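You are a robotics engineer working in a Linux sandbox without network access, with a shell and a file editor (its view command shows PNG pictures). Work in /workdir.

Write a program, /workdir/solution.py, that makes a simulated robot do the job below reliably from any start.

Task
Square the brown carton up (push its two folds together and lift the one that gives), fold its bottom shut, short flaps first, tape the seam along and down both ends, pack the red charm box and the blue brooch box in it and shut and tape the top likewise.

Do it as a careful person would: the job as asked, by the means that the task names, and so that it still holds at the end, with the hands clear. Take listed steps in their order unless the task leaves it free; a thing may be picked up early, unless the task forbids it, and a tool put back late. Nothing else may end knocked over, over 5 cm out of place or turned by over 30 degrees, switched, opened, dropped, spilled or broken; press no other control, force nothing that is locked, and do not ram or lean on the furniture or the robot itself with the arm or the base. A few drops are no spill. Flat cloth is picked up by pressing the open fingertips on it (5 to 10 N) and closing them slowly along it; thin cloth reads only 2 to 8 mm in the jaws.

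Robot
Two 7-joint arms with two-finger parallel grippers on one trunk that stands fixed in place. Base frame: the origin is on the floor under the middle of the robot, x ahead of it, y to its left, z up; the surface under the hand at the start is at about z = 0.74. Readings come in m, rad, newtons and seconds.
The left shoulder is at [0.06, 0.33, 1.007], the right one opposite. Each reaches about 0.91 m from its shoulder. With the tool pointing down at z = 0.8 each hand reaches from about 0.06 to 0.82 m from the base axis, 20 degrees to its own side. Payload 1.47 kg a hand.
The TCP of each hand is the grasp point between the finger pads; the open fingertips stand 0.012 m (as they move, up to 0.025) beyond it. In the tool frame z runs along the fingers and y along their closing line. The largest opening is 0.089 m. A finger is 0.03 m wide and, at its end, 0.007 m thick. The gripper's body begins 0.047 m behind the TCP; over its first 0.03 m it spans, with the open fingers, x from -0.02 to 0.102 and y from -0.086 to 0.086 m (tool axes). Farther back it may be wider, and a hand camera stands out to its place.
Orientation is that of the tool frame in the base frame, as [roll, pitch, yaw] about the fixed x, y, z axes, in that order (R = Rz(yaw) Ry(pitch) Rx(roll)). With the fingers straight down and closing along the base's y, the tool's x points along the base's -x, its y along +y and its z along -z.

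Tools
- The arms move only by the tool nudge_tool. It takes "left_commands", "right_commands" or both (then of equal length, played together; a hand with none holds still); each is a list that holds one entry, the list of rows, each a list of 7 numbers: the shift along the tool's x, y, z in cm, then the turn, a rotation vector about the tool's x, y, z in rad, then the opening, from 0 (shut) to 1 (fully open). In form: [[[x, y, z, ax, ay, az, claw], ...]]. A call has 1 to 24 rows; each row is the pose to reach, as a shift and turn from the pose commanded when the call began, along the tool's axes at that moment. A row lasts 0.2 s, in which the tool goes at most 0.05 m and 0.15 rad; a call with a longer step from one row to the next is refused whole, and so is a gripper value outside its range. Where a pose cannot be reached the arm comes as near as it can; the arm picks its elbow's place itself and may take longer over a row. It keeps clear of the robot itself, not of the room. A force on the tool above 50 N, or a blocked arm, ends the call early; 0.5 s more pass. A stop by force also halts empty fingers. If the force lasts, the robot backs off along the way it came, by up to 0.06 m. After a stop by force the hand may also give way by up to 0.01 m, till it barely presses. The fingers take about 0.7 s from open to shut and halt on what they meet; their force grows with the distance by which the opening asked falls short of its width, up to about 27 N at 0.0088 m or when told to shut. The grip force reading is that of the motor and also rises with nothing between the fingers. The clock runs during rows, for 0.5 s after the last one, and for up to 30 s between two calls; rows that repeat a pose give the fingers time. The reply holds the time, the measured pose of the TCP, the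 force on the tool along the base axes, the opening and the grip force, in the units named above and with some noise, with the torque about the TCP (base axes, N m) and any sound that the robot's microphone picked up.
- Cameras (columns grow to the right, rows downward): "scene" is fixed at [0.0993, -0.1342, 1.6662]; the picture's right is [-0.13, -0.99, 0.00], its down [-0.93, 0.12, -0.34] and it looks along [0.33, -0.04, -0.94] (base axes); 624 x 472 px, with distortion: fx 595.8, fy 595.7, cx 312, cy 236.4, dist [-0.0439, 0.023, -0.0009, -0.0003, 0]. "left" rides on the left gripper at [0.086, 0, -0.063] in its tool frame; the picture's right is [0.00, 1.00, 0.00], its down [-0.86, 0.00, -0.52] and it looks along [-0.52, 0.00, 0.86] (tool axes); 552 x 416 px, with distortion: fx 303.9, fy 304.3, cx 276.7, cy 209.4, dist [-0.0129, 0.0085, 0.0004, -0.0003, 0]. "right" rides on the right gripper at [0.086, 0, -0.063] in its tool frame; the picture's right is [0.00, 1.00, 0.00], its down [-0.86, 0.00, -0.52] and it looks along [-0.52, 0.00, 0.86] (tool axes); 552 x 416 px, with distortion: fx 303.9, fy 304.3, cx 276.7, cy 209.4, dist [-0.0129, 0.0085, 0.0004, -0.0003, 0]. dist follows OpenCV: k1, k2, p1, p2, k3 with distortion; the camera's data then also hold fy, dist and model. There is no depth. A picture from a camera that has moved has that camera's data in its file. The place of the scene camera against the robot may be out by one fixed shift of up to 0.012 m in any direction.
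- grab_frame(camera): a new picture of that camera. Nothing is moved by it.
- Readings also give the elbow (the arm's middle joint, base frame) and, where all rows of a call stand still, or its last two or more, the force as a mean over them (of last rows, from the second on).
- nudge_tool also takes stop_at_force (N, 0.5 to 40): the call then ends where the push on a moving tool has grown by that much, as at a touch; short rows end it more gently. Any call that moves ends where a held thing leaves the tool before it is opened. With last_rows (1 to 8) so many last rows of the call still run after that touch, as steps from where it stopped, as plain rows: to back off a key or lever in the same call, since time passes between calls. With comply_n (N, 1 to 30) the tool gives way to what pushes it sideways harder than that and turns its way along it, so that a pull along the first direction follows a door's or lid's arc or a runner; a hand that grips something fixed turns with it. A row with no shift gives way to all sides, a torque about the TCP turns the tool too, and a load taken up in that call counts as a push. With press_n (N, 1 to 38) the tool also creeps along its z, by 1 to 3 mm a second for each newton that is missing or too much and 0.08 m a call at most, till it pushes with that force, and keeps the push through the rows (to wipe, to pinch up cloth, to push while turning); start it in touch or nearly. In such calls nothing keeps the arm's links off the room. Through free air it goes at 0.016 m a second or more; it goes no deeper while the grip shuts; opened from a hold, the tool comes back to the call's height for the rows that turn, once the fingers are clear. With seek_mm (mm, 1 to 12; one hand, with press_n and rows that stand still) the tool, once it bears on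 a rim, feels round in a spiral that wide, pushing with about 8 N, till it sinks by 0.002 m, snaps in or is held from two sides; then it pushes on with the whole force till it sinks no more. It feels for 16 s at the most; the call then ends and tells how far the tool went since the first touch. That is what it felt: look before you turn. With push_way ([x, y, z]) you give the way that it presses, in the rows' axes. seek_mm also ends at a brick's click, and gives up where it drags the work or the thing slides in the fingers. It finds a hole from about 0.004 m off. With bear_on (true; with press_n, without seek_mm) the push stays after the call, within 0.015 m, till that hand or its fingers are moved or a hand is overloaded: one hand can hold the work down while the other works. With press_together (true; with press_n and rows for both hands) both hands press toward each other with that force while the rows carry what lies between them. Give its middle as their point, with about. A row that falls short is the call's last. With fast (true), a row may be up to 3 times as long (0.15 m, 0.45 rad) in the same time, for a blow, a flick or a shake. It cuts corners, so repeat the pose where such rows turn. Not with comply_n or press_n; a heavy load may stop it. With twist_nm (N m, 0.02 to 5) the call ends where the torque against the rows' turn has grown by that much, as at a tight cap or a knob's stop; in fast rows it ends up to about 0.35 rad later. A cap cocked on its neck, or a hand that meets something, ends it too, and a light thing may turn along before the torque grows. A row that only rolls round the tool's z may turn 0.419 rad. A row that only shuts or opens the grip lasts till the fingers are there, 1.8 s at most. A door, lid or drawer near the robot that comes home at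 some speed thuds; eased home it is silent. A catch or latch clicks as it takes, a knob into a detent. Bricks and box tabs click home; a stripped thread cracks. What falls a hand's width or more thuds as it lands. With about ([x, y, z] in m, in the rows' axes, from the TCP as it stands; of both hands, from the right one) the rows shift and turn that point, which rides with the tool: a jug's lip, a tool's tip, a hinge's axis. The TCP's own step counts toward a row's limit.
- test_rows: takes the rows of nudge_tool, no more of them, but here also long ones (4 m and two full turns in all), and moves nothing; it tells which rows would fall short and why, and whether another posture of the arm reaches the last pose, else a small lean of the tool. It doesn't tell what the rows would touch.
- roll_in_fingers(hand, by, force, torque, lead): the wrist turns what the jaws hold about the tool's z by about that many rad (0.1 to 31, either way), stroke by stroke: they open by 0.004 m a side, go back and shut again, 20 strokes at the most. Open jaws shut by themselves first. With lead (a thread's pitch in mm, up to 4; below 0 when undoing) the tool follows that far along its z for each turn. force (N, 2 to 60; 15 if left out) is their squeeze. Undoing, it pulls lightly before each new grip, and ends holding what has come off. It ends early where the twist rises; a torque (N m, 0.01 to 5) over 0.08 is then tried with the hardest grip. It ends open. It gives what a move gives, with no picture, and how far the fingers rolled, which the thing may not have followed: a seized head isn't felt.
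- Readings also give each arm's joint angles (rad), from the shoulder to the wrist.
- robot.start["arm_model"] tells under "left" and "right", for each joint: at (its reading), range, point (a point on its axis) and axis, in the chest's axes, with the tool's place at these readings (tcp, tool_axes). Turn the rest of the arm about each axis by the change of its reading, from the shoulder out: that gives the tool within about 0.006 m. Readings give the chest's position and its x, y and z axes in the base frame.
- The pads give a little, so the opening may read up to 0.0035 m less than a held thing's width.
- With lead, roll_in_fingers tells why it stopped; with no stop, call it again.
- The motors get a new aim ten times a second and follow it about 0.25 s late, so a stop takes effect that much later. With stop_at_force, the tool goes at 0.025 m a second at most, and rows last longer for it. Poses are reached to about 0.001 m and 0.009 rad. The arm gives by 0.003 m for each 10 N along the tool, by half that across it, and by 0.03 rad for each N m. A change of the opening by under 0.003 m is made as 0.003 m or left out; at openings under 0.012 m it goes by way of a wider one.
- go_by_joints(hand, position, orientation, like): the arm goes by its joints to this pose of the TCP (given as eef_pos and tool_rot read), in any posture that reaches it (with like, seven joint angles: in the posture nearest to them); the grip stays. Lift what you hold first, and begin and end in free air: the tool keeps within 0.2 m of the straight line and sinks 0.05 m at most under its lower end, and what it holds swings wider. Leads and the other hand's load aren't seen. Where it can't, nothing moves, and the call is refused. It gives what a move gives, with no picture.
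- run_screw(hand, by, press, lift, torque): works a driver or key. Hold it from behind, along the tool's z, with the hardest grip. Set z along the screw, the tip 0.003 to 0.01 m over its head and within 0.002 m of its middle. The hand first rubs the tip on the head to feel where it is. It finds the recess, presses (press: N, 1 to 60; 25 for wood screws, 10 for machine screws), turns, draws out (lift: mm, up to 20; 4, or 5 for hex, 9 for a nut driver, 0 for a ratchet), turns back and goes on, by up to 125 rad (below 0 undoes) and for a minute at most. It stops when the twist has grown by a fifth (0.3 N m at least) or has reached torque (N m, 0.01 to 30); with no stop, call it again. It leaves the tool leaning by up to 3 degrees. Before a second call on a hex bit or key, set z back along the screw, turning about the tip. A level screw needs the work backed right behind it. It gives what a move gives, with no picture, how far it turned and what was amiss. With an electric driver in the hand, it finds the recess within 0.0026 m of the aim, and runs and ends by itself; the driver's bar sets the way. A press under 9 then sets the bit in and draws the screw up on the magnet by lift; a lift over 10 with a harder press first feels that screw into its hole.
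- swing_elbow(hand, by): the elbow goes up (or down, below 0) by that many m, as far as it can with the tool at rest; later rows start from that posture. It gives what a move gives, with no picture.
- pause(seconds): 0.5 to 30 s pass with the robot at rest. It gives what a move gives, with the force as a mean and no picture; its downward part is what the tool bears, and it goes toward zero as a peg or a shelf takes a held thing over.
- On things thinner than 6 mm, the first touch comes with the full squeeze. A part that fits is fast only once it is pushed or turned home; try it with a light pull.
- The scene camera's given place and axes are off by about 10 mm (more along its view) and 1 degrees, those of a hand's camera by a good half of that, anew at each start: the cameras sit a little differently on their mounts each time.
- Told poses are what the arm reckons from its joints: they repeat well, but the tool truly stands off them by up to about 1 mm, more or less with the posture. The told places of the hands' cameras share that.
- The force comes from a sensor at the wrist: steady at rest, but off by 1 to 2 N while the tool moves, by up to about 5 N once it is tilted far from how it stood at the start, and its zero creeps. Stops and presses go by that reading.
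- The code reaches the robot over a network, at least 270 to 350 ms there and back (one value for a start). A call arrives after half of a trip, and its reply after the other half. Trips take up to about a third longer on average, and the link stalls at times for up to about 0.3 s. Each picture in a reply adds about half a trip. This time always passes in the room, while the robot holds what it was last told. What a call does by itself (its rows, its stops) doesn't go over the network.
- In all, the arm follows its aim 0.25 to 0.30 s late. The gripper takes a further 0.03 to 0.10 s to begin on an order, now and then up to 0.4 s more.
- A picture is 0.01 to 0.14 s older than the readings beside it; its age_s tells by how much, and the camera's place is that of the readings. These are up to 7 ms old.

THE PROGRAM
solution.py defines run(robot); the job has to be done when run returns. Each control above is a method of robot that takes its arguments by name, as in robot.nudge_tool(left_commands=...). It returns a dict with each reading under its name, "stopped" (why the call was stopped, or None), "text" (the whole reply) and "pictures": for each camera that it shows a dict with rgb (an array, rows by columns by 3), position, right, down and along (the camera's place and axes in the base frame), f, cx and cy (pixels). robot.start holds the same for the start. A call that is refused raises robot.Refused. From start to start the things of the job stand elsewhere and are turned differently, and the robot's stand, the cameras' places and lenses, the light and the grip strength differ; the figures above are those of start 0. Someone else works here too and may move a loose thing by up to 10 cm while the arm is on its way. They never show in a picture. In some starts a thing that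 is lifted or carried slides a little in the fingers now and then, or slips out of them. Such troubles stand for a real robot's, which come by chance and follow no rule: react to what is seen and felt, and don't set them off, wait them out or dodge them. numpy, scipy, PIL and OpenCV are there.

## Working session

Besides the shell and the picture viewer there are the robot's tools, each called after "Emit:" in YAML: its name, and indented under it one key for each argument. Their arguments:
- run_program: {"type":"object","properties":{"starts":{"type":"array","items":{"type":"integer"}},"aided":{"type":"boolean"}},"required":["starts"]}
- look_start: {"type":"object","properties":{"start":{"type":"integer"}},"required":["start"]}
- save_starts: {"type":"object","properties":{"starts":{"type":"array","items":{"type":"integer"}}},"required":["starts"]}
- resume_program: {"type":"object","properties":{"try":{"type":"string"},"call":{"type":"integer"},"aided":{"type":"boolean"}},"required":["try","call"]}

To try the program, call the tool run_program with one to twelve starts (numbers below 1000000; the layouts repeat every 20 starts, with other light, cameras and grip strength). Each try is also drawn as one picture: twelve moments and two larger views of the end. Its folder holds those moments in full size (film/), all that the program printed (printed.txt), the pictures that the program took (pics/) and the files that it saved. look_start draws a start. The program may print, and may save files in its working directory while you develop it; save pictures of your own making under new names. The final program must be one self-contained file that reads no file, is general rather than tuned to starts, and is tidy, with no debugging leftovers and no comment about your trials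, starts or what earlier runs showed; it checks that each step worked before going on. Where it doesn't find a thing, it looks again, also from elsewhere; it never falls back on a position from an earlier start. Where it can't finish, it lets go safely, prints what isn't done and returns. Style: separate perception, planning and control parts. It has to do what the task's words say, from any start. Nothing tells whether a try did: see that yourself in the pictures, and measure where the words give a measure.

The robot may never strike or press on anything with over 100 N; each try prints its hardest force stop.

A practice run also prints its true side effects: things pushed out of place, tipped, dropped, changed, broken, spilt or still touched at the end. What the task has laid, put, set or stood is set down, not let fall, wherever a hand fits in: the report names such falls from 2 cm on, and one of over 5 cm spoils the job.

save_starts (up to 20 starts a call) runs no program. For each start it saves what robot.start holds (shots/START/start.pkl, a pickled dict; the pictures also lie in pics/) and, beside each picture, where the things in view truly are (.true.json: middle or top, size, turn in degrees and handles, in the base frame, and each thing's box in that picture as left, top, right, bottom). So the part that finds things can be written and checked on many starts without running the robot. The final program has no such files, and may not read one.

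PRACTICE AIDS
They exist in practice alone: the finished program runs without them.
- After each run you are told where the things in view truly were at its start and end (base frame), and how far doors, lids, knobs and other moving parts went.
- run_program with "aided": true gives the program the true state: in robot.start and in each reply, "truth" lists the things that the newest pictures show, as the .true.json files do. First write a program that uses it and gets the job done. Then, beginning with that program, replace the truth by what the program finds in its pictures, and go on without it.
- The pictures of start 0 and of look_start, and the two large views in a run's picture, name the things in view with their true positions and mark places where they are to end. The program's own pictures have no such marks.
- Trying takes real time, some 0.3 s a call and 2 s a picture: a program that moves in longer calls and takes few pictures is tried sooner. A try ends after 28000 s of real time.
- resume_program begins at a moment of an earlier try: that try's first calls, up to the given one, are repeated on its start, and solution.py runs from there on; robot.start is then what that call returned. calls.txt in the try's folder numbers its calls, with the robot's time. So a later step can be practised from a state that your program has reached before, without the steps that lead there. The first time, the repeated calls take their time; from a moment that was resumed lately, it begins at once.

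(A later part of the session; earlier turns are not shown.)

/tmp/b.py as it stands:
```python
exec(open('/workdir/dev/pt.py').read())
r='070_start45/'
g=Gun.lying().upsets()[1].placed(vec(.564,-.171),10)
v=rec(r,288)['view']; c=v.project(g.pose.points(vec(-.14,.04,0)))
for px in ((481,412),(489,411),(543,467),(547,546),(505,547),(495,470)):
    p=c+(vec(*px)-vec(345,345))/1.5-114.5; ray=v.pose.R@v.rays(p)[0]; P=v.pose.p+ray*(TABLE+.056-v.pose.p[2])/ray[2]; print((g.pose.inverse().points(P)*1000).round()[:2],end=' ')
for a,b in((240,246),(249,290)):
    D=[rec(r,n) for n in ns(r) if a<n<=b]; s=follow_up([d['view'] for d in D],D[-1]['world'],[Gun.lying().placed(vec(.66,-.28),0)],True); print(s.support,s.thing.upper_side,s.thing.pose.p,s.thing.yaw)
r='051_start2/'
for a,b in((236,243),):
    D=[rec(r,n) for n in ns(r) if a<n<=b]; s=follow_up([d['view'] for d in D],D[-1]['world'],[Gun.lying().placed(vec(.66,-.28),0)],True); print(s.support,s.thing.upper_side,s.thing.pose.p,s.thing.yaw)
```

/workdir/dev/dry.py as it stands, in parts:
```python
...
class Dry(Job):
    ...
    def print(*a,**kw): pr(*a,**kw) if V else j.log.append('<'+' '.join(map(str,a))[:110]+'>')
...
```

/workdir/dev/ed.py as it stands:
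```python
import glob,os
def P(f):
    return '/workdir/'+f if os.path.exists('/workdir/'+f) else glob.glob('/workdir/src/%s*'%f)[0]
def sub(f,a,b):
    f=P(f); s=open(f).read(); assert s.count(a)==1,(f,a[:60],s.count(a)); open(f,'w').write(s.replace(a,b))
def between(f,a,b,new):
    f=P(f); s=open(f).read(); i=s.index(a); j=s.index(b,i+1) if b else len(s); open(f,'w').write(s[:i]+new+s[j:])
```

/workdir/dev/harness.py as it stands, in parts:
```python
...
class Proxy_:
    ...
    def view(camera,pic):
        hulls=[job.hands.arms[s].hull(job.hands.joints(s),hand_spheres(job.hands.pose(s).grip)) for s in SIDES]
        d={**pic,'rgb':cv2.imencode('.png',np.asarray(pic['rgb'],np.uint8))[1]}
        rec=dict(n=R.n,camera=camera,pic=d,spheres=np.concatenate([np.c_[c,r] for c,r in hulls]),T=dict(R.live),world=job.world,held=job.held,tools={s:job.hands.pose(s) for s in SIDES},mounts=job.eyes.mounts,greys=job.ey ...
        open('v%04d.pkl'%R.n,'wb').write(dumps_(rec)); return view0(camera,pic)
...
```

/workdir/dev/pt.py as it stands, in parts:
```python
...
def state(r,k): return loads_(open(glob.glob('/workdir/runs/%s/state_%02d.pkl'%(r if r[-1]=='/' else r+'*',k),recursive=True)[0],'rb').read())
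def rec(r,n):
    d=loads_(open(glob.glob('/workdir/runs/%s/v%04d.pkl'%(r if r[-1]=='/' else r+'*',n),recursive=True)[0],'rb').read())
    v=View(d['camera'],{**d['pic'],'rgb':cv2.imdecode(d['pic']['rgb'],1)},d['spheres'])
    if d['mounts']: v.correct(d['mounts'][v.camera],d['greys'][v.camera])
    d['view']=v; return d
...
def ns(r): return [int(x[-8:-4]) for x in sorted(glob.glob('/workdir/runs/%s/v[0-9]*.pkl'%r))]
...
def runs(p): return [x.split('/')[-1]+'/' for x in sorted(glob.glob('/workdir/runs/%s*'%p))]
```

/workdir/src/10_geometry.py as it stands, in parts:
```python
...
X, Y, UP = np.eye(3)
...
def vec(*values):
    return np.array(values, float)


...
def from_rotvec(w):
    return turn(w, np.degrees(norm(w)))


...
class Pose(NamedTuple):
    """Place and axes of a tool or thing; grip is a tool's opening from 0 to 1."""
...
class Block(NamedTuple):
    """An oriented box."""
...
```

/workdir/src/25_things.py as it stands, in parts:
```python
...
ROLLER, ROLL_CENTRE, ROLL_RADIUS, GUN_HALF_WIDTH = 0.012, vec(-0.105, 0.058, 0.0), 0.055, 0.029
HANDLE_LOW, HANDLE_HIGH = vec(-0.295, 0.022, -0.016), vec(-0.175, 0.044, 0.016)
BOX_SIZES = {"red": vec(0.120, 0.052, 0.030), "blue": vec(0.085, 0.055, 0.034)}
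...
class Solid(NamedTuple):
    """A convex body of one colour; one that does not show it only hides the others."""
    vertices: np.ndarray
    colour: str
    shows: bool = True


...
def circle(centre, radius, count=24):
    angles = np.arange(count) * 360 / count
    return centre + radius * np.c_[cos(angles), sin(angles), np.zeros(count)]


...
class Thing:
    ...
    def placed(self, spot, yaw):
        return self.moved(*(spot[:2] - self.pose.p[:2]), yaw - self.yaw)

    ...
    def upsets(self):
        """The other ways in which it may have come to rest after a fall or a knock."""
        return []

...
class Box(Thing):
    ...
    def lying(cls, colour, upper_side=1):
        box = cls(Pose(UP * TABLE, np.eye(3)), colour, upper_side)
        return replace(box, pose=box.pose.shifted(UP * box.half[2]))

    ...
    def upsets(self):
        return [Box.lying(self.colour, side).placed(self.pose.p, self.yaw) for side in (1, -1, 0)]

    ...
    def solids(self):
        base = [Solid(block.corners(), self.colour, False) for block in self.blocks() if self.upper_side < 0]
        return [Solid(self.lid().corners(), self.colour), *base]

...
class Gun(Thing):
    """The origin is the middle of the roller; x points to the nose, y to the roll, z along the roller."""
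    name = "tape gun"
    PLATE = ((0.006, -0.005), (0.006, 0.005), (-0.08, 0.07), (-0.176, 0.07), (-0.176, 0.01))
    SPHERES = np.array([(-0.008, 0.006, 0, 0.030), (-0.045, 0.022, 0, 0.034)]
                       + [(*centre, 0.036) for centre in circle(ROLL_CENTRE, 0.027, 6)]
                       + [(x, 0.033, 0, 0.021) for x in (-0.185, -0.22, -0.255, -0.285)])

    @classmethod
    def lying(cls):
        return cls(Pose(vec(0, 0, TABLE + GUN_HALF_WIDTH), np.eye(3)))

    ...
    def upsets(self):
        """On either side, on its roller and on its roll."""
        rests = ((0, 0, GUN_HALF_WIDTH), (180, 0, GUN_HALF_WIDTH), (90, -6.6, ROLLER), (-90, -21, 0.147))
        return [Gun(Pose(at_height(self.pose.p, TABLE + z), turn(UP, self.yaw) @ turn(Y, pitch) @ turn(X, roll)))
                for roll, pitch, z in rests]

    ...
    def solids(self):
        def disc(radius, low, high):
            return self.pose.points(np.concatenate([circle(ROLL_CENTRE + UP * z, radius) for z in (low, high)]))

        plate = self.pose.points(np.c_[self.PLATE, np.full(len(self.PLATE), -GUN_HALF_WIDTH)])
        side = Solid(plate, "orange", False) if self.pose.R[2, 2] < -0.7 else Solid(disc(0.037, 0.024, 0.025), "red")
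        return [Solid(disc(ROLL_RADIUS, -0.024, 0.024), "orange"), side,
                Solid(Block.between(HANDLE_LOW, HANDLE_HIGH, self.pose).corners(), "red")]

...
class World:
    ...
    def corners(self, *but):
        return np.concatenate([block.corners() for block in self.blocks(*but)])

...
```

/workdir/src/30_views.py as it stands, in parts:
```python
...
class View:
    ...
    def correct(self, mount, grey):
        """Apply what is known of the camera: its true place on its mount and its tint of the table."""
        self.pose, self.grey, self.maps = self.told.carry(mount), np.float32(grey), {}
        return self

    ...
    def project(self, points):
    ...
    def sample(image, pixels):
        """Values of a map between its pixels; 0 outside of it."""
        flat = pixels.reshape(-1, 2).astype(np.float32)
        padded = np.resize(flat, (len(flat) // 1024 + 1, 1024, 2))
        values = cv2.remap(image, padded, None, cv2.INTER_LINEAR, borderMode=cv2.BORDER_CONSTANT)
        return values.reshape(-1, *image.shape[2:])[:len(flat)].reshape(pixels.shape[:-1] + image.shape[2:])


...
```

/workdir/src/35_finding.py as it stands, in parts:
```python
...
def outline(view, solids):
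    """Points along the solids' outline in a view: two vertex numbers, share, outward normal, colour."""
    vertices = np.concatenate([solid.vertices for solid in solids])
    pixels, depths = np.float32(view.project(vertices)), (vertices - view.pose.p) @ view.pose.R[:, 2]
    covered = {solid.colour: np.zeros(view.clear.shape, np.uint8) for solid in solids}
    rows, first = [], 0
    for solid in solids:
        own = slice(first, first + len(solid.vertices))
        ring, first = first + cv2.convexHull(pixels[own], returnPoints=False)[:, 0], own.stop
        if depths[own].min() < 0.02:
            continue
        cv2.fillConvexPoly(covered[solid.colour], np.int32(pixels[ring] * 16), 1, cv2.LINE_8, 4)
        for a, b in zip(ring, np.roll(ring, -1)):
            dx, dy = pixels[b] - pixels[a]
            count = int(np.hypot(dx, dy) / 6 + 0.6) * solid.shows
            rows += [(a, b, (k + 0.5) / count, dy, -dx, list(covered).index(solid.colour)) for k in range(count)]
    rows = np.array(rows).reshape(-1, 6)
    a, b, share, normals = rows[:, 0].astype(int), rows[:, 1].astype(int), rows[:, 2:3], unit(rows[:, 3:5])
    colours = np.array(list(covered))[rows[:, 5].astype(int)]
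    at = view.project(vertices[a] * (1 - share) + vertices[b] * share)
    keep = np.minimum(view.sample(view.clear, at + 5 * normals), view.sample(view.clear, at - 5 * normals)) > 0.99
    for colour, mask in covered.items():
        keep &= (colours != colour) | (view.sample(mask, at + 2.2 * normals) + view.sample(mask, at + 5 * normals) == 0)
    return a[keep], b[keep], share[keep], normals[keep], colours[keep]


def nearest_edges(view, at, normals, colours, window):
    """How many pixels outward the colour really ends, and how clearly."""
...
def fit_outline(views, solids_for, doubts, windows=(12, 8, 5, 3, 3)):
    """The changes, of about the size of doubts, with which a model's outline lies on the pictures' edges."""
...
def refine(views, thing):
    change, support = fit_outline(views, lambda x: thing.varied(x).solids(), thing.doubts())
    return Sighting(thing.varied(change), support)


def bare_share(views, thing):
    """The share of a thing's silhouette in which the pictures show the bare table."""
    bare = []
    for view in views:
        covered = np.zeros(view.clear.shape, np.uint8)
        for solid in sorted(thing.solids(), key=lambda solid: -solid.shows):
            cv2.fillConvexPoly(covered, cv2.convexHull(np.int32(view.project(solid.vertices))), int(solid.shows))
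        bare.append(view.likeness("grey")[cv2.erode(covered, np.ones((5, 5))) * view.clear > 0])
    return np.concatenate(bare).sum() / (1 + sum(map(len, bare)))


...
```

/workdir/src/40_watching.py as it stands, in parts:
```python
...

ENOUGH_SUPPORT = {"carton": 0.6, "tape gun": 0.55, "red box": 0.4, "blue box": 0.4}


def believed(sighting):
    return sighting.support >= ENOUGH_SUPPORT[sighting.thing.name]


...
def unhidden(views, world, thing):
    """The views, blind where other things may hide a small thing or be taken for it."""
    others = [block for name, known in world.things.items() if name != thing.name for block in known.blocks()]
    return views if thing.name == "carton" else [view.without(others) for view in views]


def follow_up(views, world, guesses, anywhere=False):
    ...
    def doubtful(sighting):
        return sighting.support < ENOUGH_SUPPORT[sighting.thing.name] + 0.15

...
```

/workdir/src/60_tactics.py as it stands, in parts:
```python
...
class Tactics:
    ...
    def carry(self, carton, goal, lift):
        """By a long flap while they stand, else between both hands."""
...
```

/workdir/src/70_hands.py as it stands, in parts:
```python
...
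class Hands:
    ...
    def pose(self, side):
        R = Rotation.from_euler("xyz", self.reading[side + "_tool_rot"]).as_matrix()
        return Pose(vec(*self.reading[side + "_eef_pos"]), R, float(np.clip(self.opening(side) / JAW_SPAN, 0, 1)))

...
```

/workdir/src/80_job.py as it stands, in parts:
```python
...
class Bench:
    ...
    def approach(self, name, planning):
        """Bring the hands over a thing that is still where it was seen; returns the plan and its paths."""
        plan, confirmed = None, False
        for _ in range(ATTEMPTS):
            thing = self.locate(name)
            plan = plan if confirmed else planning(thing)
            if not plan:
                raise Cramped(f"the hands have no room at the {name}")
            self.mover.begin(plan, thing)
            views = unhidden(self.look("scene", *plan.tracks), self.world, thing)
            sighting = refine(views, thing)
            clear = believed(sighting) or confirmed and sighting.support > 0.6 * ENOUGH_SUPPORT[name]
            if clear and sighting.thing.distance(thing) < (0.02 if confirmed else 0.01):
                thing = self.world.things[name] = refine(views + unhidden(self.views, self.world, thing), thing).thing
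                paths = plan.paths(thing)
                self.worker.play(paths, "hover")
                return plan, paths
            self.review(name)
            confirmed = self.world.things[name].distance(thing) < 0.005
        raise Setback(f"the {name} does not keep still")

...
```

```bash
cd /workdir && export OMP_NUM_THREADS=1 OPENBLAS_NUM_THREADS=1 && cat > /tmp/c.py <<'E'
exec(open('/workdir/dev/pt.py').read())
r='070_start45/'
g=Gun.lying().upsets()[1].placed(vec(.565,-.172),10)
D=[rec(r,n) for n in ns(r) if 240<n<=290]
ims=[]
for d in D:
    v=unhidden([d['view']],d['world'],g)[0]
    S=g.solids(); V=np.concatenate([s.vertices for s in S]); a,b,sh,n,c=outline(v,S)
    if len(a)<30: continue
    at=v.project(V[a]*(1-sh)+V[b]*sh); gap,cl=nearest_edges(v,at,n,c,3)
    ok=(cl>.4)&(abs(gap)<2)
    m=at.mean(0); M=np.array([[2.2,0,200-2.2*m[0]],[0,2.2,200-2.2*m[1]]]); im=cv2.warpAffine(v.rgb,M,(400,400))
    for p,o in zip(at,ok): cv2.circle(im,tuple(np.int32(M@np.r_[p,1]+.5)),1,(0,255,0) if o else (0,0,255),-1)
    ims.append(im); print(v.camera,len(a),ok.mean().round(2),{k:ok[c==k].mean().round(2) for k in set(c)})
cv2.imwrite('/workdir/view/gf.png',np.hstack(ims[:4])[...,::-1])
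E
python3 /tmp/c.py
```

```text
scene 44 0.48 {np.str_('orange'): np.float64(0.56), np.str_('red'): np.float64(0.42)}
left 34 0.35 {np.str_('orange'): np.float64(0.2), np.str_('red'): np.float64(0.42)}
right 57 0.51 {np.str_('orange'): np.float64(0.59), np.str_('red'): np.float64(0.46)}
scene 44 0.48 {np.str_('orange'): np.float64(0.56), np.str_('red'): np.float64(0.42)}
left 34 0.35 {np.str_('orange'): np.float64(0.2), np.str_('red'): np.float64(0.42)}
right 57 0.51 {np.str_('orange'): np.float64(0.59), np.str_('red'): np.float64(0.46)}
left 46 0.28 {np.str_('orange'): np.float64(0.23), np.str_('red'): np.float64(0.3)}
left 61 0.2 {np.str_('orange'): np.float64(0.16), np.str_('red'): np.float64(0.22)}
right 68 0.43 {np.str_('orange'): np.float64(0.39), np.str_('red'): np.float64(0.46)}
right 47 0.19 {np.str_('orange'): np.float64(0.19), np.str_('red'): np.float64(0.19)}
right 54 0.07 {np.str_('orange'): np.float64(0.0), np.str_('red'): np.float64(0.13)}
scene 44 0.48 {np.str_('orange'): np.float64(0.56), np.str_('red'): np.float64(0.42)}
left 34 0.44 {np.str_('orange'): np.float64(0.3), np.str_('red'): np.float64(0.5)}
right 57 0.47 {np.str_('orange'): np.float64(0.55), np.str_('red'): np.float64(0.43)}
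```

View /workdir/view/gf.png

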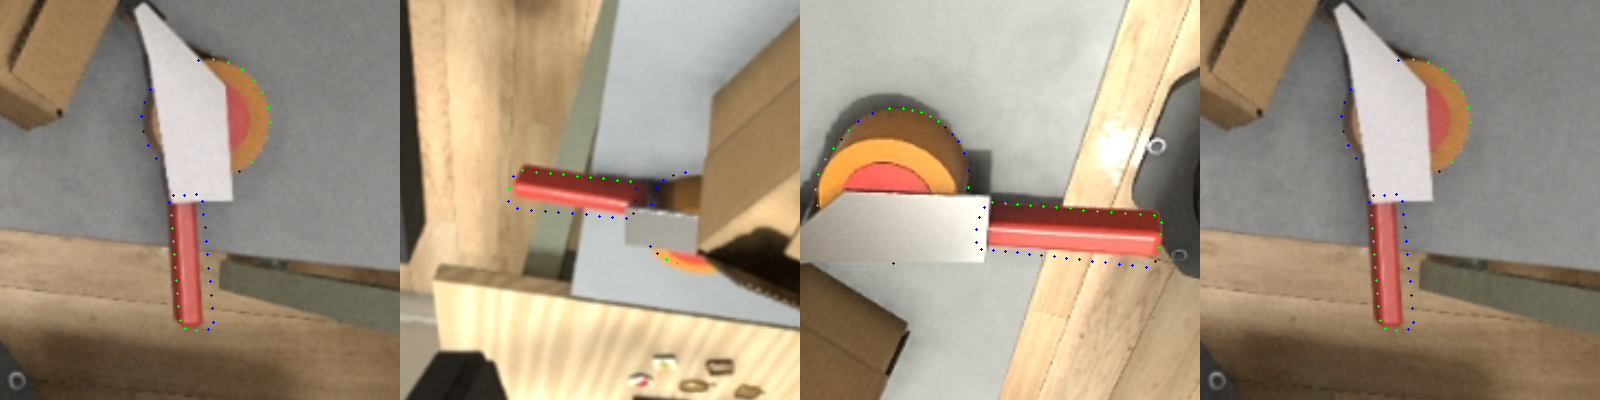

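```bash
cd /workdir && export OMP_NUM_THREADS=1 OPENBLAS_NUM_THREADS=1 && cat > /tmp/d.py <<'E'
exec(open('/workdir/dev/pt.py').read())
def fit(views,g,free):
    def S(x):
        gg=Gun(g.pose.carry(Pose(x[:3],from_rotvec(x[3:6]))))
        s=gg.solids()
        lo=HANDLE_LOW+vec(x[6],x[7],x[8]); hi=HANDLE_HIGH+vec(x[9],x[10],x[11]); c=abs(x[12]+.002)
        V=np.r_[Block.between(lo+Y*c,hi-Y*c,gg.pose).corners(),Block.between(lo+UP*c,hi-UP*c,gg.pose).corners()]
        return s[:2]+[Solid(V,'red')]
    x,s=fit_outline(views,S,np.r_[.01,.01,.003*free+1e-5,.03*free+1e-5,.03*free+1e-5,.05,np.full(7,.005)],(12,8,5,3,3,3,3))
    print((x*1000).round(1),round(s,2), round(refine(views,g).support,2))
r='070_start45/'
g=Gun.lying().upsets()[1].placed(vec(.565,-.172),10)
D=[rec(r,n) for n in ns(r) if 249<n<=290]
for f in (0,1): fit(unhidden([d['view'] for d in D],D[-1]['world'],g),g,f)
for r in runs('062')[:6]:
    st=state(r,1); w=st['world'] if isinstance(st,dict) else st.world
    D=[rec(r,n) for n in ns(r)[:30]]
    m=D[-1]
    V=[d['view'].correct(m['mounts'][d['view'].camera],m['greys'][d['view'].camera]) for d in D[:11]]
    g=w.things['tape gun']; fit(unhidden(V,w,g),g,0)
E
python3 /tmp/d.py
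```

```text
[ 0.   0.8  0.  -0.   0.  20.4  2.1  0.4  3.5 -5.1 -1.9  2.7  0.4] 0.55 0.41
[ -0.1  -0.1  -1.5 -16.6  19.9  13.8   2.5   0.1   1.4  -5.4  -2.4   0.7   0.2] 0.56 0.41Traceback (most recent call last):
  File "/tmp/d.py", line 16, in <module>
    st=state(r,1); w=st['world'] if isinstance(st,dict) else st.world
                     ~~^^^^^^^^^
KeyError: 'world'
```

```bash
cd /workdir && export OMP_NUM_THREADS=1 OPENBLAS_NUM_THREADS=1 && sed -i "s/st=state(r,1); w=.*/w=rec(r,ns(r)[14])['world']/" /tmp/d.py && python3 /tmp/d.py; python3 - <<'E'
exec(open('dev/ed.py').read())
sub('25',"PLATE = ((0.006, -0.005), (0.006, 0.005), (-0.08, 0.07), (-0.176, 0.07), (-0.176, 0.01))","PLATE = ((0.006, -0.005), (0.006, 0.006), (-0.076, 0.074), (-0.18, 0.07), (-0.18, 0.012))")
sub('25',"(180, 0, GUN_HALF_WIDTH)","(180, 0, 0.025)")
E
python3 /tmp/b.py
```

```text
[ 0.   0.8  0.  -0.   0.  20.4  2.1  0.4  3.5 -5.1 -1.9  2.7  0.4] 0.55 0.41
[ -0.1  -0.1  -1.5 -16.6  19.9  13.8   2.5   0.1   1.4  -5.4  -2.4   0.7   0.2] 0.56 0.41
[-0.4 -0.7 -0.  -0.  -0.  -6.8 -0.   0.  -2.2  6.6  0.2  0.2 -0.2] 0.84 0.83
[-0.5 -0.9 -0.  -0.  -0.  -8.6  0.6 -0.8 -2.6  8.  -2.3 -1.   0.6] 0.96 0.9
[ -0.8  -1.3   0.    0.    0.  -12.2   0.7   0.2   0.5   6.9  -2.4   2.9   0.6] 0.88 0.82
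[-0.5 -1.  -0.  -0.  -0.  -9.6  1.4 -0.5 -3.5  9.1 -2.   0.  -0.2] 0.9 0.85
[-0.  -0.1  0.   0.  -0.  -1.6  1.5  0.1  0.4  6.9 -0.2  2.6  1.2] 0.95 0.92
[ -1.   -1.8   0.    0.    0.  -17.2   1.7  -0.5  -0.1   9.   -2.6   0.6  -0.5] 0.83 0.78
[ 4. -5.] [5. 6.] [-76.  74.] [-182.   68.] [-180.   12.] [-77.   7.] 0.5223880597014925 -1 [ 0.565 -0.17   0.765] 10.287250928101209
0.44789356984478934 -1 [ 0.567 -0.171  0.765] 9.40730855614777
0.5684210526315789 0 [ 0.626 -0.545  0.887] 11.445302900742858
```

```bash
cd /workdir && export OMP_NUM_THREADS=1 OPENBLAS_NUM_THREADS=1 && python3 - <<'E'
exec(open('dev/ed.py').read())
sub('25','''    """A convex body of one colour; one that does not show it only hides the others."""
    vertices: np.ndarray
    colour: str
    shows: bool = True
''','''    """A convex body of one colour; one with none only hides the others."""
    vertices: np.ndarray
    colour: str = ""
''')
sub('25',"Solid(block.corners(), self.colour, False)","Solid(block.corners())")
sub('25','Solid(plate, "orange", False)','Solid(plate)')
sub('25','vec(-0.295, 0.022, -0.016), vec(-0.175, 0.044, 0.016)','vec(-0.295, 0.022, -0.016), vec(-0.168, 0.044, 0.016)')
sub('35','* solid.shows','* bool(solid.colour)')
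sub('35','''        keep &= (colours != colour) | (view.sample(mask, at + 2.2 * normals) + view.sample(mask, at + 5 * normals) == 0)
''','''        outside = view.sample(mask, at + 2.2 * normals) + view.sample(mask, at + 5 * normals) == 0
        keep &= outside | (colours != colour) & bool(colour)
''')
sub('35','key=lambda solid: -solid.shows','key=lambda solid: not solid.colour')
sub('35','int(solid.shows))','int(bool(solid.colour)))')
E
grep -n "shows\b" src/*.py dev/*.py | grep -v '"""' | head; python3 /tmp/b.py; python3 /tmp/d.py
```

```text
[ 4. -5.] [5. 6.] [-76.  74.] [-182.   68.] [-180.   12.] [-77.   7.] 0.5859375 -1 [ 0.566 -0.17   0.765] 10.163132333019812
0.48484848484848486 -1 [ 0.568 -0.172  0.765] 9.095675876370741
0.5894736842105263 0 [ 0.626 -0.545  0.887] 11.433834675858943
[ 2.6  0.6 -0.  -0.   0.  21.1  0.4  1.1  0.2  2.8 -0.9 -0.3  0.9] 0.55 0.48
[  1.6   0.9  -1.6 -14.3   9.4  20.1   0.3   0.5   0.3   3.2  -1.4  -0.6   0.7] 0.55 0.48
[ -1.1  -2.   -0.   -0.   -0.  -17.4   0.    0.2  -1.8   1.    0.2  -0.4  -0.1] 0.84 0.84
[ -0.7  -1.   -0.   -0.   -0.  -10.    0.6  -1.   -2.4   1.8  -2.6  -1.4   0.3] 0.97 0.93
[ -0.9  -1.4   0.    0.    0.  -12.8   1.    0.1   0.9   0.8  -2.5   2.3   0.1] 0.88 0.85
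[ -0.6  -1.1  -0.   -0.   -0.  -10.    1.4  -0.5  -3.3   2.7  -2.1  -0.1  -0.4] 0.9 0.88
[-0.2 -0.2  0.   0.   0.  -2.5  1.6 -0.   0.4  0.4 -0.4  2.4  1.2] 0.95 0.95
[ -1.1  -1.9   0.    0.    0.  -18.    1.7  -0.6  -0.    2.7  -2.7   0.4  -0.6] 0.83 0.81
```

```bash
cd /workdir && export OMP_NUM_THREADS=1 OPENBLAS_NUM_THREADS=1 && python3 - <<'E'
exec(open('dev/ed.py').read())
sub('40','''ENOUGH_SUPPORT = {"carton": 0.6, "tape gun": 0.55, "red box": 0.4, "blue box": 0.4}
''','''
def enough_support(thing):
    upright_gun = isinstance(thing, Gun) and thing.upper_side > 0
    return 0.6 if isinstance(thing, Carton) else 0.55 if upright_gun else 0.4
''')
sub('40','return sighting.support >= ENOUGH_SUPPORT[sighting.thing.name]','return sighting.support >= enough_support(sighting.thing)')
sub('40','ENOUGH_SUPPORT[sighting.thing.name] + 0.15','enough_support(sighting.thing) + 0.15')
sub('80','ENOUGH_SUPPORT[name]','enough_support(thing)')
E
grep -n ENOUGH_SUPPORT src/*.py dev/*.py exp/*.py; (python3 dev/dry.py 3 | tail -3) & (python3 dev/dry.py 15 | tail -3); wait; cat dev/harness.py; cat dev/mk.py
```

```text
dev/harness.py:74:        if r.support<ENOUGH_SUPPORT[r.thing.name]+0.1 or r.thing.distance(a[2][0])>0.006: return 'see %s s%.2f err %s up %s at %s %.0f'%(r.thing.name,r.support,err_(r.thing,R.T),r.thing.pose.R[2].round(1),r.thing.pose.p[:2],r.thing.yaw)
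3 n451 78s drag squa tipp 1.0 shor carr long gun_ TAPE 1.6 .........yy tipp 1.2 tipp carr box_ pack box_ pack shor carr long gun_ TAPE 1.4 y.........y
15 n449 107s drag squa tipp 1.0 shor carr long gun_ TAPE 1.4 yyy tipp tipp carr box_ pack box_ pack shor carr long gun_ TAPE 1.1 yyy


# ---------------- dev harness ----------------
import pickle,base64,io,time,traceback,zlib
np.set_printoptions(precision=3,suppress=True,linewidth=200)
G_=globals()
class Pk_(pickle.Pickler):
    def persistent_id(s,o):
        n=getattr(o,'__name__',None)
        return n if isinstance(n,str) and callable(o) and G_.get(n) is o and getattr(o,'__module__','')==G_['Pose'].__module__ else None
class Un_(pickle.Unpickler):
    def persistent_load(s,n): return Held_ if n=='Held' else G_.get(n)
class Held_(tuple):
    def __new__(c,*a): return Held(*a[:2],a[2] if len(a)>2 else 0.55 if a[0].name=="tape gun" else 1.0)
def dumps_(o): b=io.BytesIO(); Pk_(b).dump(o); return b.getvalue()
def loads_(b): return Un_(io.BytesIO(b)).load()
class Proxy_:
    def __init__(s,r,n,extra): s.r=r; s.n=n; s.start={**extra,**r.start}; s.Refused=r.Refused; s.T={}; s.last=s.start; s.live={}
    def __getattr__(s,k):
        def f(**a):
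            s.n+=1
            try: rep=getattr(s.r,k)(**a)
            except s.Refused as e:
                print('   #%d REFUSED'%s.n,k,str(e)[:80],*([a['hand'],vec(*s.last[a['hand']+'_joint angles']),vec(*a['like']),'other',vec(*s.last[other(a['hand'])+'_joint angles'])] if k=='go_by_joints' else [])); raise
            s.last={**s.last,**rep}
            t=rep.get('truth') or []; s.live={x['name']:x for x in (t['things'] if isinstance(t,dict) else t)}; s.T.update(s.live)
            h=[l for l in rep['text'].split('\n') if l.startswith('heard')]
            open('q.txt','a').write('%d %s %s\n'%(s.n,k,' '.join(str(x) for d in SIDES for x in [*s.last[d+'_joint angles'],*s.last[d+'_wrist_force'],s.last[d+'_opening']])))
            odd=[l for l in rep['text'].split('\n') if l and not l.startswith(('left_','right_','clock','chest','heard','stopped','truth')) and k!='grab_frame']
            if odd: open('odd.txt','a').write('%d %s\n'%(s.n,' | '.join(odd)[:400]))
            if rep['stopped'] or (h and set(h[0][6:].replace(',','').split())-{'rip'}): print('   #%d %s'%(s.n,k),(rep['stopped'] or '')[:70],*h)
            return rep
        return f
def angles_(T):
    g=lambda n:'%.0f'%T['brown carton '+n]['now'] if 'brown carton '+n in T else '?'
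    fl=[','.join(g('%s %s flap'%(w,e)) for w in ('left','right','front','back')).replace('-0','0') for e in ('bottom','top')]
    c=T.get('brown carton',{'centre':[0,0]})['centre']
    return 'sk%s %s @%.0f,%.0f'%(g('left wall'),' '.join(e+f for e,f in zip('BT',fl) if set(f)-set('01,?')),c[0]*1000,c[1]*1000)
def err_(th,T):
    n={'carton':'brown carton','red box':'red charm box','blue box':'blue brooch box','tape gun':'red tape gun'}[th.name]
    if n not in T: return '?'
    c=vec(*T[n]['centre'])
    if th.name=='carton':
        w=th.panels()[[6,9]].mean(1); p=w[norm(w-c).argmin()]; dy=wrap(th.yaw-T[n]['yaw'],90)
    elif th.name=='tape gun': p=th.pose.points(vec(-0.1415,0.0505,0)); dy=wrap(th.yaw-T[n]['yaw'])
    else: p=th.pose.p; dy=wrap(th.yaw-T[n]['yaw']+90,180)
    return '%.0f,%.0f,%.0f/%.1f'%(*(p-c)*1000,dy)
def desc_(c): return '%.0f,%.0f,%.0f sk%.0f %s'%(*c.pose.p[:2]*1000,c.yaw,c.skew,','.join('%.0f'%a for a in c.flaps[c.upper_end]) if c.upper_end else '')
def save_(job,k):
    if not job.world: return
    s=dict(k=k,clock=job.hands.reading['clock'],n=job.hands.robot.n,job={a:getattr(job,a) for a in vars(job) if a not in('hands','planner','eyes','mover','worker','views','approach')},
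           hands={a:getattr(job.hands,a) for a in('aim','load')},eyes={a:getattr(job.eyes,a) for a in('mounts','greys')},
           mover={a:getattr(job.mover,a) for a in('standing_by',)},random=job.planner.random,
           extra={a:job.hands.robot.start[a] for a in('arm_model','chest position','chest axes')})
    open('state_%02d.pkl'%k,'wb').write(dumps_(s))
def spy_(job,R):
    view0=job.hands.view; log=[]
    def view(camera,pic):
        hulls=[job.hands.arms[s].hull(job.hands.joints(s),hand_spheres(job.hands.pose(s).grip)) for s in SIDES]
        d={**pic,'rgb':cv2.imencode('.png',np.asarray(pic['rgb'],np.uint8))[1]}
        rec=dict(n=R.n,camera=camera,pic=d,spheres=np.concatenate([np.c_[c,r] for c,r in hulls]),T=dict(R.live),world=job.world,held=job.held,tools={s:job.hands.pose(s) for s in SIDES},mounts=job.eyes.mounts,greys=job.eyes.greys)
        open('v%04d.pkl'%R.n,'wb').write(dumps_(rec)); return view0(camera,pic)
    job.hands.view=view
    def wrapg(name,fmt):
        f=G_[name]
        def g(*a,**k):
            r=f(*a,**k); m=fmt(r,*a,**k)
            if m: print('   #%d'%R.n,m)
            return r
        G_[name]=g
    def seen(r,*a,**k):
        if __import__('sys')._getframe(2).f_code.co_name=='close_in': return 'last %s s%.2f d%.0f'%(r.thing.name,r.support,r.thing.distance(a[2][0])*1000)
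        if r.thing.name=='carton': return 'see %s s%.2f err %s | %s'%(desc_(r.thing),r.support,err_(r.thing,R.T),angles_(R.T) if R.T else '')
        if r.support<ENOUGH_SUPPORT[r.thing.name]+0.1 or r.thing.distance(a[2][0])>0.006: return 'see %s s%.2f err %s up %s at %s %.0f'%(r.thing.name,r.support,err_(r.thing,R.T),r.thing.pose.R[2].round(1),r.thing.pose.p[:2],r.thing.yaw)
    wrapg('follow_up',seen)
    wrapg('tape_shown',lambda r,v,c,e=0:'tape %d %s'%(e,''.join({True:'y',False:'N',None:'?'}[x] for x in r)))
    wrapg('refine_held',lambda r,v,th,pinch:'held %s s%.2f d %s %s err %s'%(th.name,r.support,(th.pose.inverse().carry(r.thing.pose).p*1000).round(0),np.degrees(to_rotvec(th.pose.R.T@r.thing.pose.R)).round(1),err_(r.thing,R.T)))
    ap=job.approach
    def approach(name,planning):
        t0=time.time(); plan,paths=ap(name,planning); th=job.world.things[name]
        print('   #%d at %s cost %.2f %s err %s %s'%(R.n,name,plan.cost,{s[0]:t.choice for s,t in plan.tracks.items() if len(str(t.choice))<50},err_(th,R.T),'-> '+desc_(plan.goal) if isinstance(plan.goal,Carton) else '')); return plan,paths
    job.approach=approach
    be=job.hands.bear
    def bear(ways,force,unloaded,give):
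        n=R.n; p={s:job.hands.aim[s].p for s in ways}; r=be(ways,force,unloaded,give); s=list(ways)[0]
        print('     #%d bear %s %.1f/%.1f in %d by %.0f o%.1f %s'%(R.n,s[0],r,force,R.n-n,(job.hands.aim[s].p-p[s])@ways[s]*1000,job.hands.opening(s)*1000,'rip%d'%job.hands.heard.count('rip') if s in job.held else '')); return r
    job.hands.bear=bear
    if VERB_:
        pl=job.worker.play
        def play(paths,*st,**k):
            if len(st)>1 and any(x+'*' in VERB_ for x in st):
                for x in st: play(paths,x,**k)
                return
            if st[0]+'*' in VERB_:
                for i in range(len(next(iter(paths.values()))[st[0]])): play({s:{st[0]+'.':[p[st[0]][i]]} for s,p in paths.items()},st[0]+'.',**k)
                return
            try: return pl(paths,*st,**k)
            finally:
                H=job.hands
                if st[-1] in VERB_ or st[-1][-1]==".": print('     #%d %s'%(R.n,st[-1]),*('%s F%s e%s o%.1f'%(s[0],H.force(s).round(1),((H.pose(s).p-H.aim[s].p)*1000).round(0),H.opening(s)*1000) for s in paths),angles_(R.T) if R.T else '')
        job.worker.play=play
def run(robot):
    import builtins
    def print_(*a):
        with open('log.txt','a') as f: builtins.print(*a,file=f)
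        if str(a[0])[:4] in('Coul','Not ','FAIL','end '): builtins.print(' '.join(map(str,a))[:600 if a[0][:4]=='FAIL' else 130])
    G_['print']=print_
    S=min((loads_(zlib.decompress(base64.b64decode(s))) for s in STATE_),key=lambda S:abs(S.get('clock',0)-robot.start['clock'])) if STATE_ else None
    R=Proxy_(robot,S['n'] if S else 0,S['extra'] if S else {}); job=Job(R); k0=0
    if S:
        k0=S['k']; vars(job).update(S['job']); vars(job.hands).update(S['hands']); vars(job.eyes).update(S['eyes']); vars(job.mover).update(S['mover']); job.planner.random=S['random']; job.adopt(job.world)
        for d,h in job.held.items(): job.mover.cares[d]=carrying_cares(h.grasp,job.world.table)
        if S['job'].get('gun_home'): job.homes['tape gun']=S['job']['gun_home']
    spy_(job,R); t0=time.time()
    if 'PRE_' in G_: PRE_(job,R)
    if 'EXP_' in G_: return EXP_(job,R)
    for k,(name,step) in enumerate(job.steps()):
        if k<k0: continue
        if k: save_(job,k)
        if k>=END_: break
        print('[%d] %s #%d t=%.0f real %.0f cpu %.0f'%(k,name,R.n,job.hands.reading['clock'],time.time()-t0,time.process_time()))
        try:
            if hasattr(job,'attempt') and RETRY_:
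                if not job.attempt(name,step): job.give_up(); break
            else: step()
        except Exception as e:
            print('FAIL #%d'%R.n,repr(e) if isinstance(e,Setback) else traceback.format_exc()[-900:]); break
    else: save_(job,17)
    print('end #%d t=%.0f real %.0f'%(R.n,job.hands.reading['clock'],time.time()-t0))
# usage: mk.py [from=run:k] [end=k] [verb=a,b] [exp=file] [retry=1]
import sys,glob,base64,zlib,pickletools
a=dict(x.split('=') for x in sys.argv[1:]); st=''
src=''.join(open(f).read() for f in sorted(glob.glob('/workdir/src/[1-8]*.py')))+open('/workdir/dev/harness.py').read()
if 'from' in a:
    g={'__name__':'__main__'}; exec(src,g); st=[]
    for f in a['from'].split(','):
        r,k=f.split(':'); d=sorted(glob.glob('/workdir/runs/%s*'%r))[0]; b=open(glob.glob(d+'/**/state_%02d.pkl'%int(k),recursive=True)[0],'rb').read(); st.append(base64.b64encode(zlib.compress(b)).decode())
        print('resume',d.split('/')[-1],'call',g['loads_'](b)['n'])
src+='STATE_=%r\nEND_=%s\nVERB_=%r\nRETRY_=%s\n'%(st,a.get('end',99),a['verb'].split(',') if 'verb' in a else [],a.get('retry',0))
if 'exp' in a: src+=open(a['exp']).read()
open('/workdir/solution.py','w').write(src); compile(src,'s','exec')
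```

```bash
cd /workdir && sed -i 's/ENOUGH_SUPPORT\[r.thing.name\]/enough_support(r.thing)/' dev/harness.py && cat src/*.py > solution.py && python3 -c "import solution" && cp -r src bak/src_071 && wc solution.py && cat dev/unroll.py
```

```text
  2717  14699 130480 solution.py
# python3 dev/unroll.py RUNDIR... : best-view unrolled picture of bottom and top tape
exec(open('/workdir/dev/pt.py').read())
s=np.arange(-0.195,0.195,0.001); y=np.arange(-0.06,0.06,0.001); L=HALF_LENGTH+BOARD; h=LONG_HINGE+BOARD
def unroll(v,c,end):
    P=np.stack(np.broadcast_arrays(np.clip(s,-L,L)[None]-y[:,None]*cos(c.skew),y[:,None],end*(h-np.maximum(np.abs(s)-L,0))[None]),-1)
    N=np.where((np.abs(s)>L)[:,None],np.sign(s)[:,None]*X,end*UP)@c.pose.R.T; P=c.pose.points(P)
    face=(unit(v.pose.p-P)*N).sum(-1); px=v.project(P)
    return v.sample(v.rgb,px),norm(v.sample(v.tint,px)-v.grey),face*v.sample(v.clear,px)
ims=[]
for r in sys.argv[1:]:
    r=r.rstrip('/').split('/')[-1]; log=open('/workdir/runs/%s/log.txt'%r).read().split('\n')
    def step(k): return next((int(l.split('#')[1].split()[0]) for l in log if l.startswith('[%d]'%k)),None)
    sees=[int(l.split('#')[1].split()[0]) for l in log if ' see ' in l and ' sk' in l]; o=[]
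    for end,a,b in ((BOTTOM,step(7),step(13) or 9999),(TOP,step(16),9999)):
        im=np.zeros((len(y),len(s),3),np.uint8); T=np.zeros(im.shape[:2]); best=[0.1]*3
        for n in [n for n in sees if a and a<=n<=b]:
            ds=[rec(r+'/',k) for k in (n-2,n-1,n) if os.path.exists('/workdir/runs/%s/v%04d.pkl'%(r,k))]
            c=refine([d['view'] for d in ds],ds[0]['world'].things['carton']).thing
            for d in ds:
                i,t,f=unroll(d['view'],c,end)
                for k,m in enumerate((s<-L,np.abs(s)<=L,s>L)):
                    if f[:,m].mean()>best[k]: best[k]=f[:,m].mean(); im[:,m]=i[:,m]; T[:,m]=t[:,m]
        def centre(a,b):
            p=T[:,(s>a)&(s<b)].mean(1); k=p>(np.percentile(p,15)+np.percentile(p,85))/2; return '%.0f'%(y[k].mean()*1000) if k.any() else '-'
        def tail(w):
            p=(T[np.abs(y)<0.012].mean(0)-T[np.abs(y)>0.048].mean(0))[s*w>L][::w]; return '%d'%(np.flatnonzero(p>np.median(p[8:30])/2).max()+1) if p.max()>0.1 else '-'
        o.append('centre %s,%s tails %s,%s'%(centre(-0.09,-0.05),centre(0.05,0.09),tail(-1),tail(1)))
        im=np.pad(im,((0,4),(0,4),(0,0))); cv2.putText(im,r.split('start')[1]+('B','','T')[end+1],(92,16),0,0.5,(0,0,255),1); ims.append(im)
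    print(r,' | '.join(o))
show(ims,4)
```

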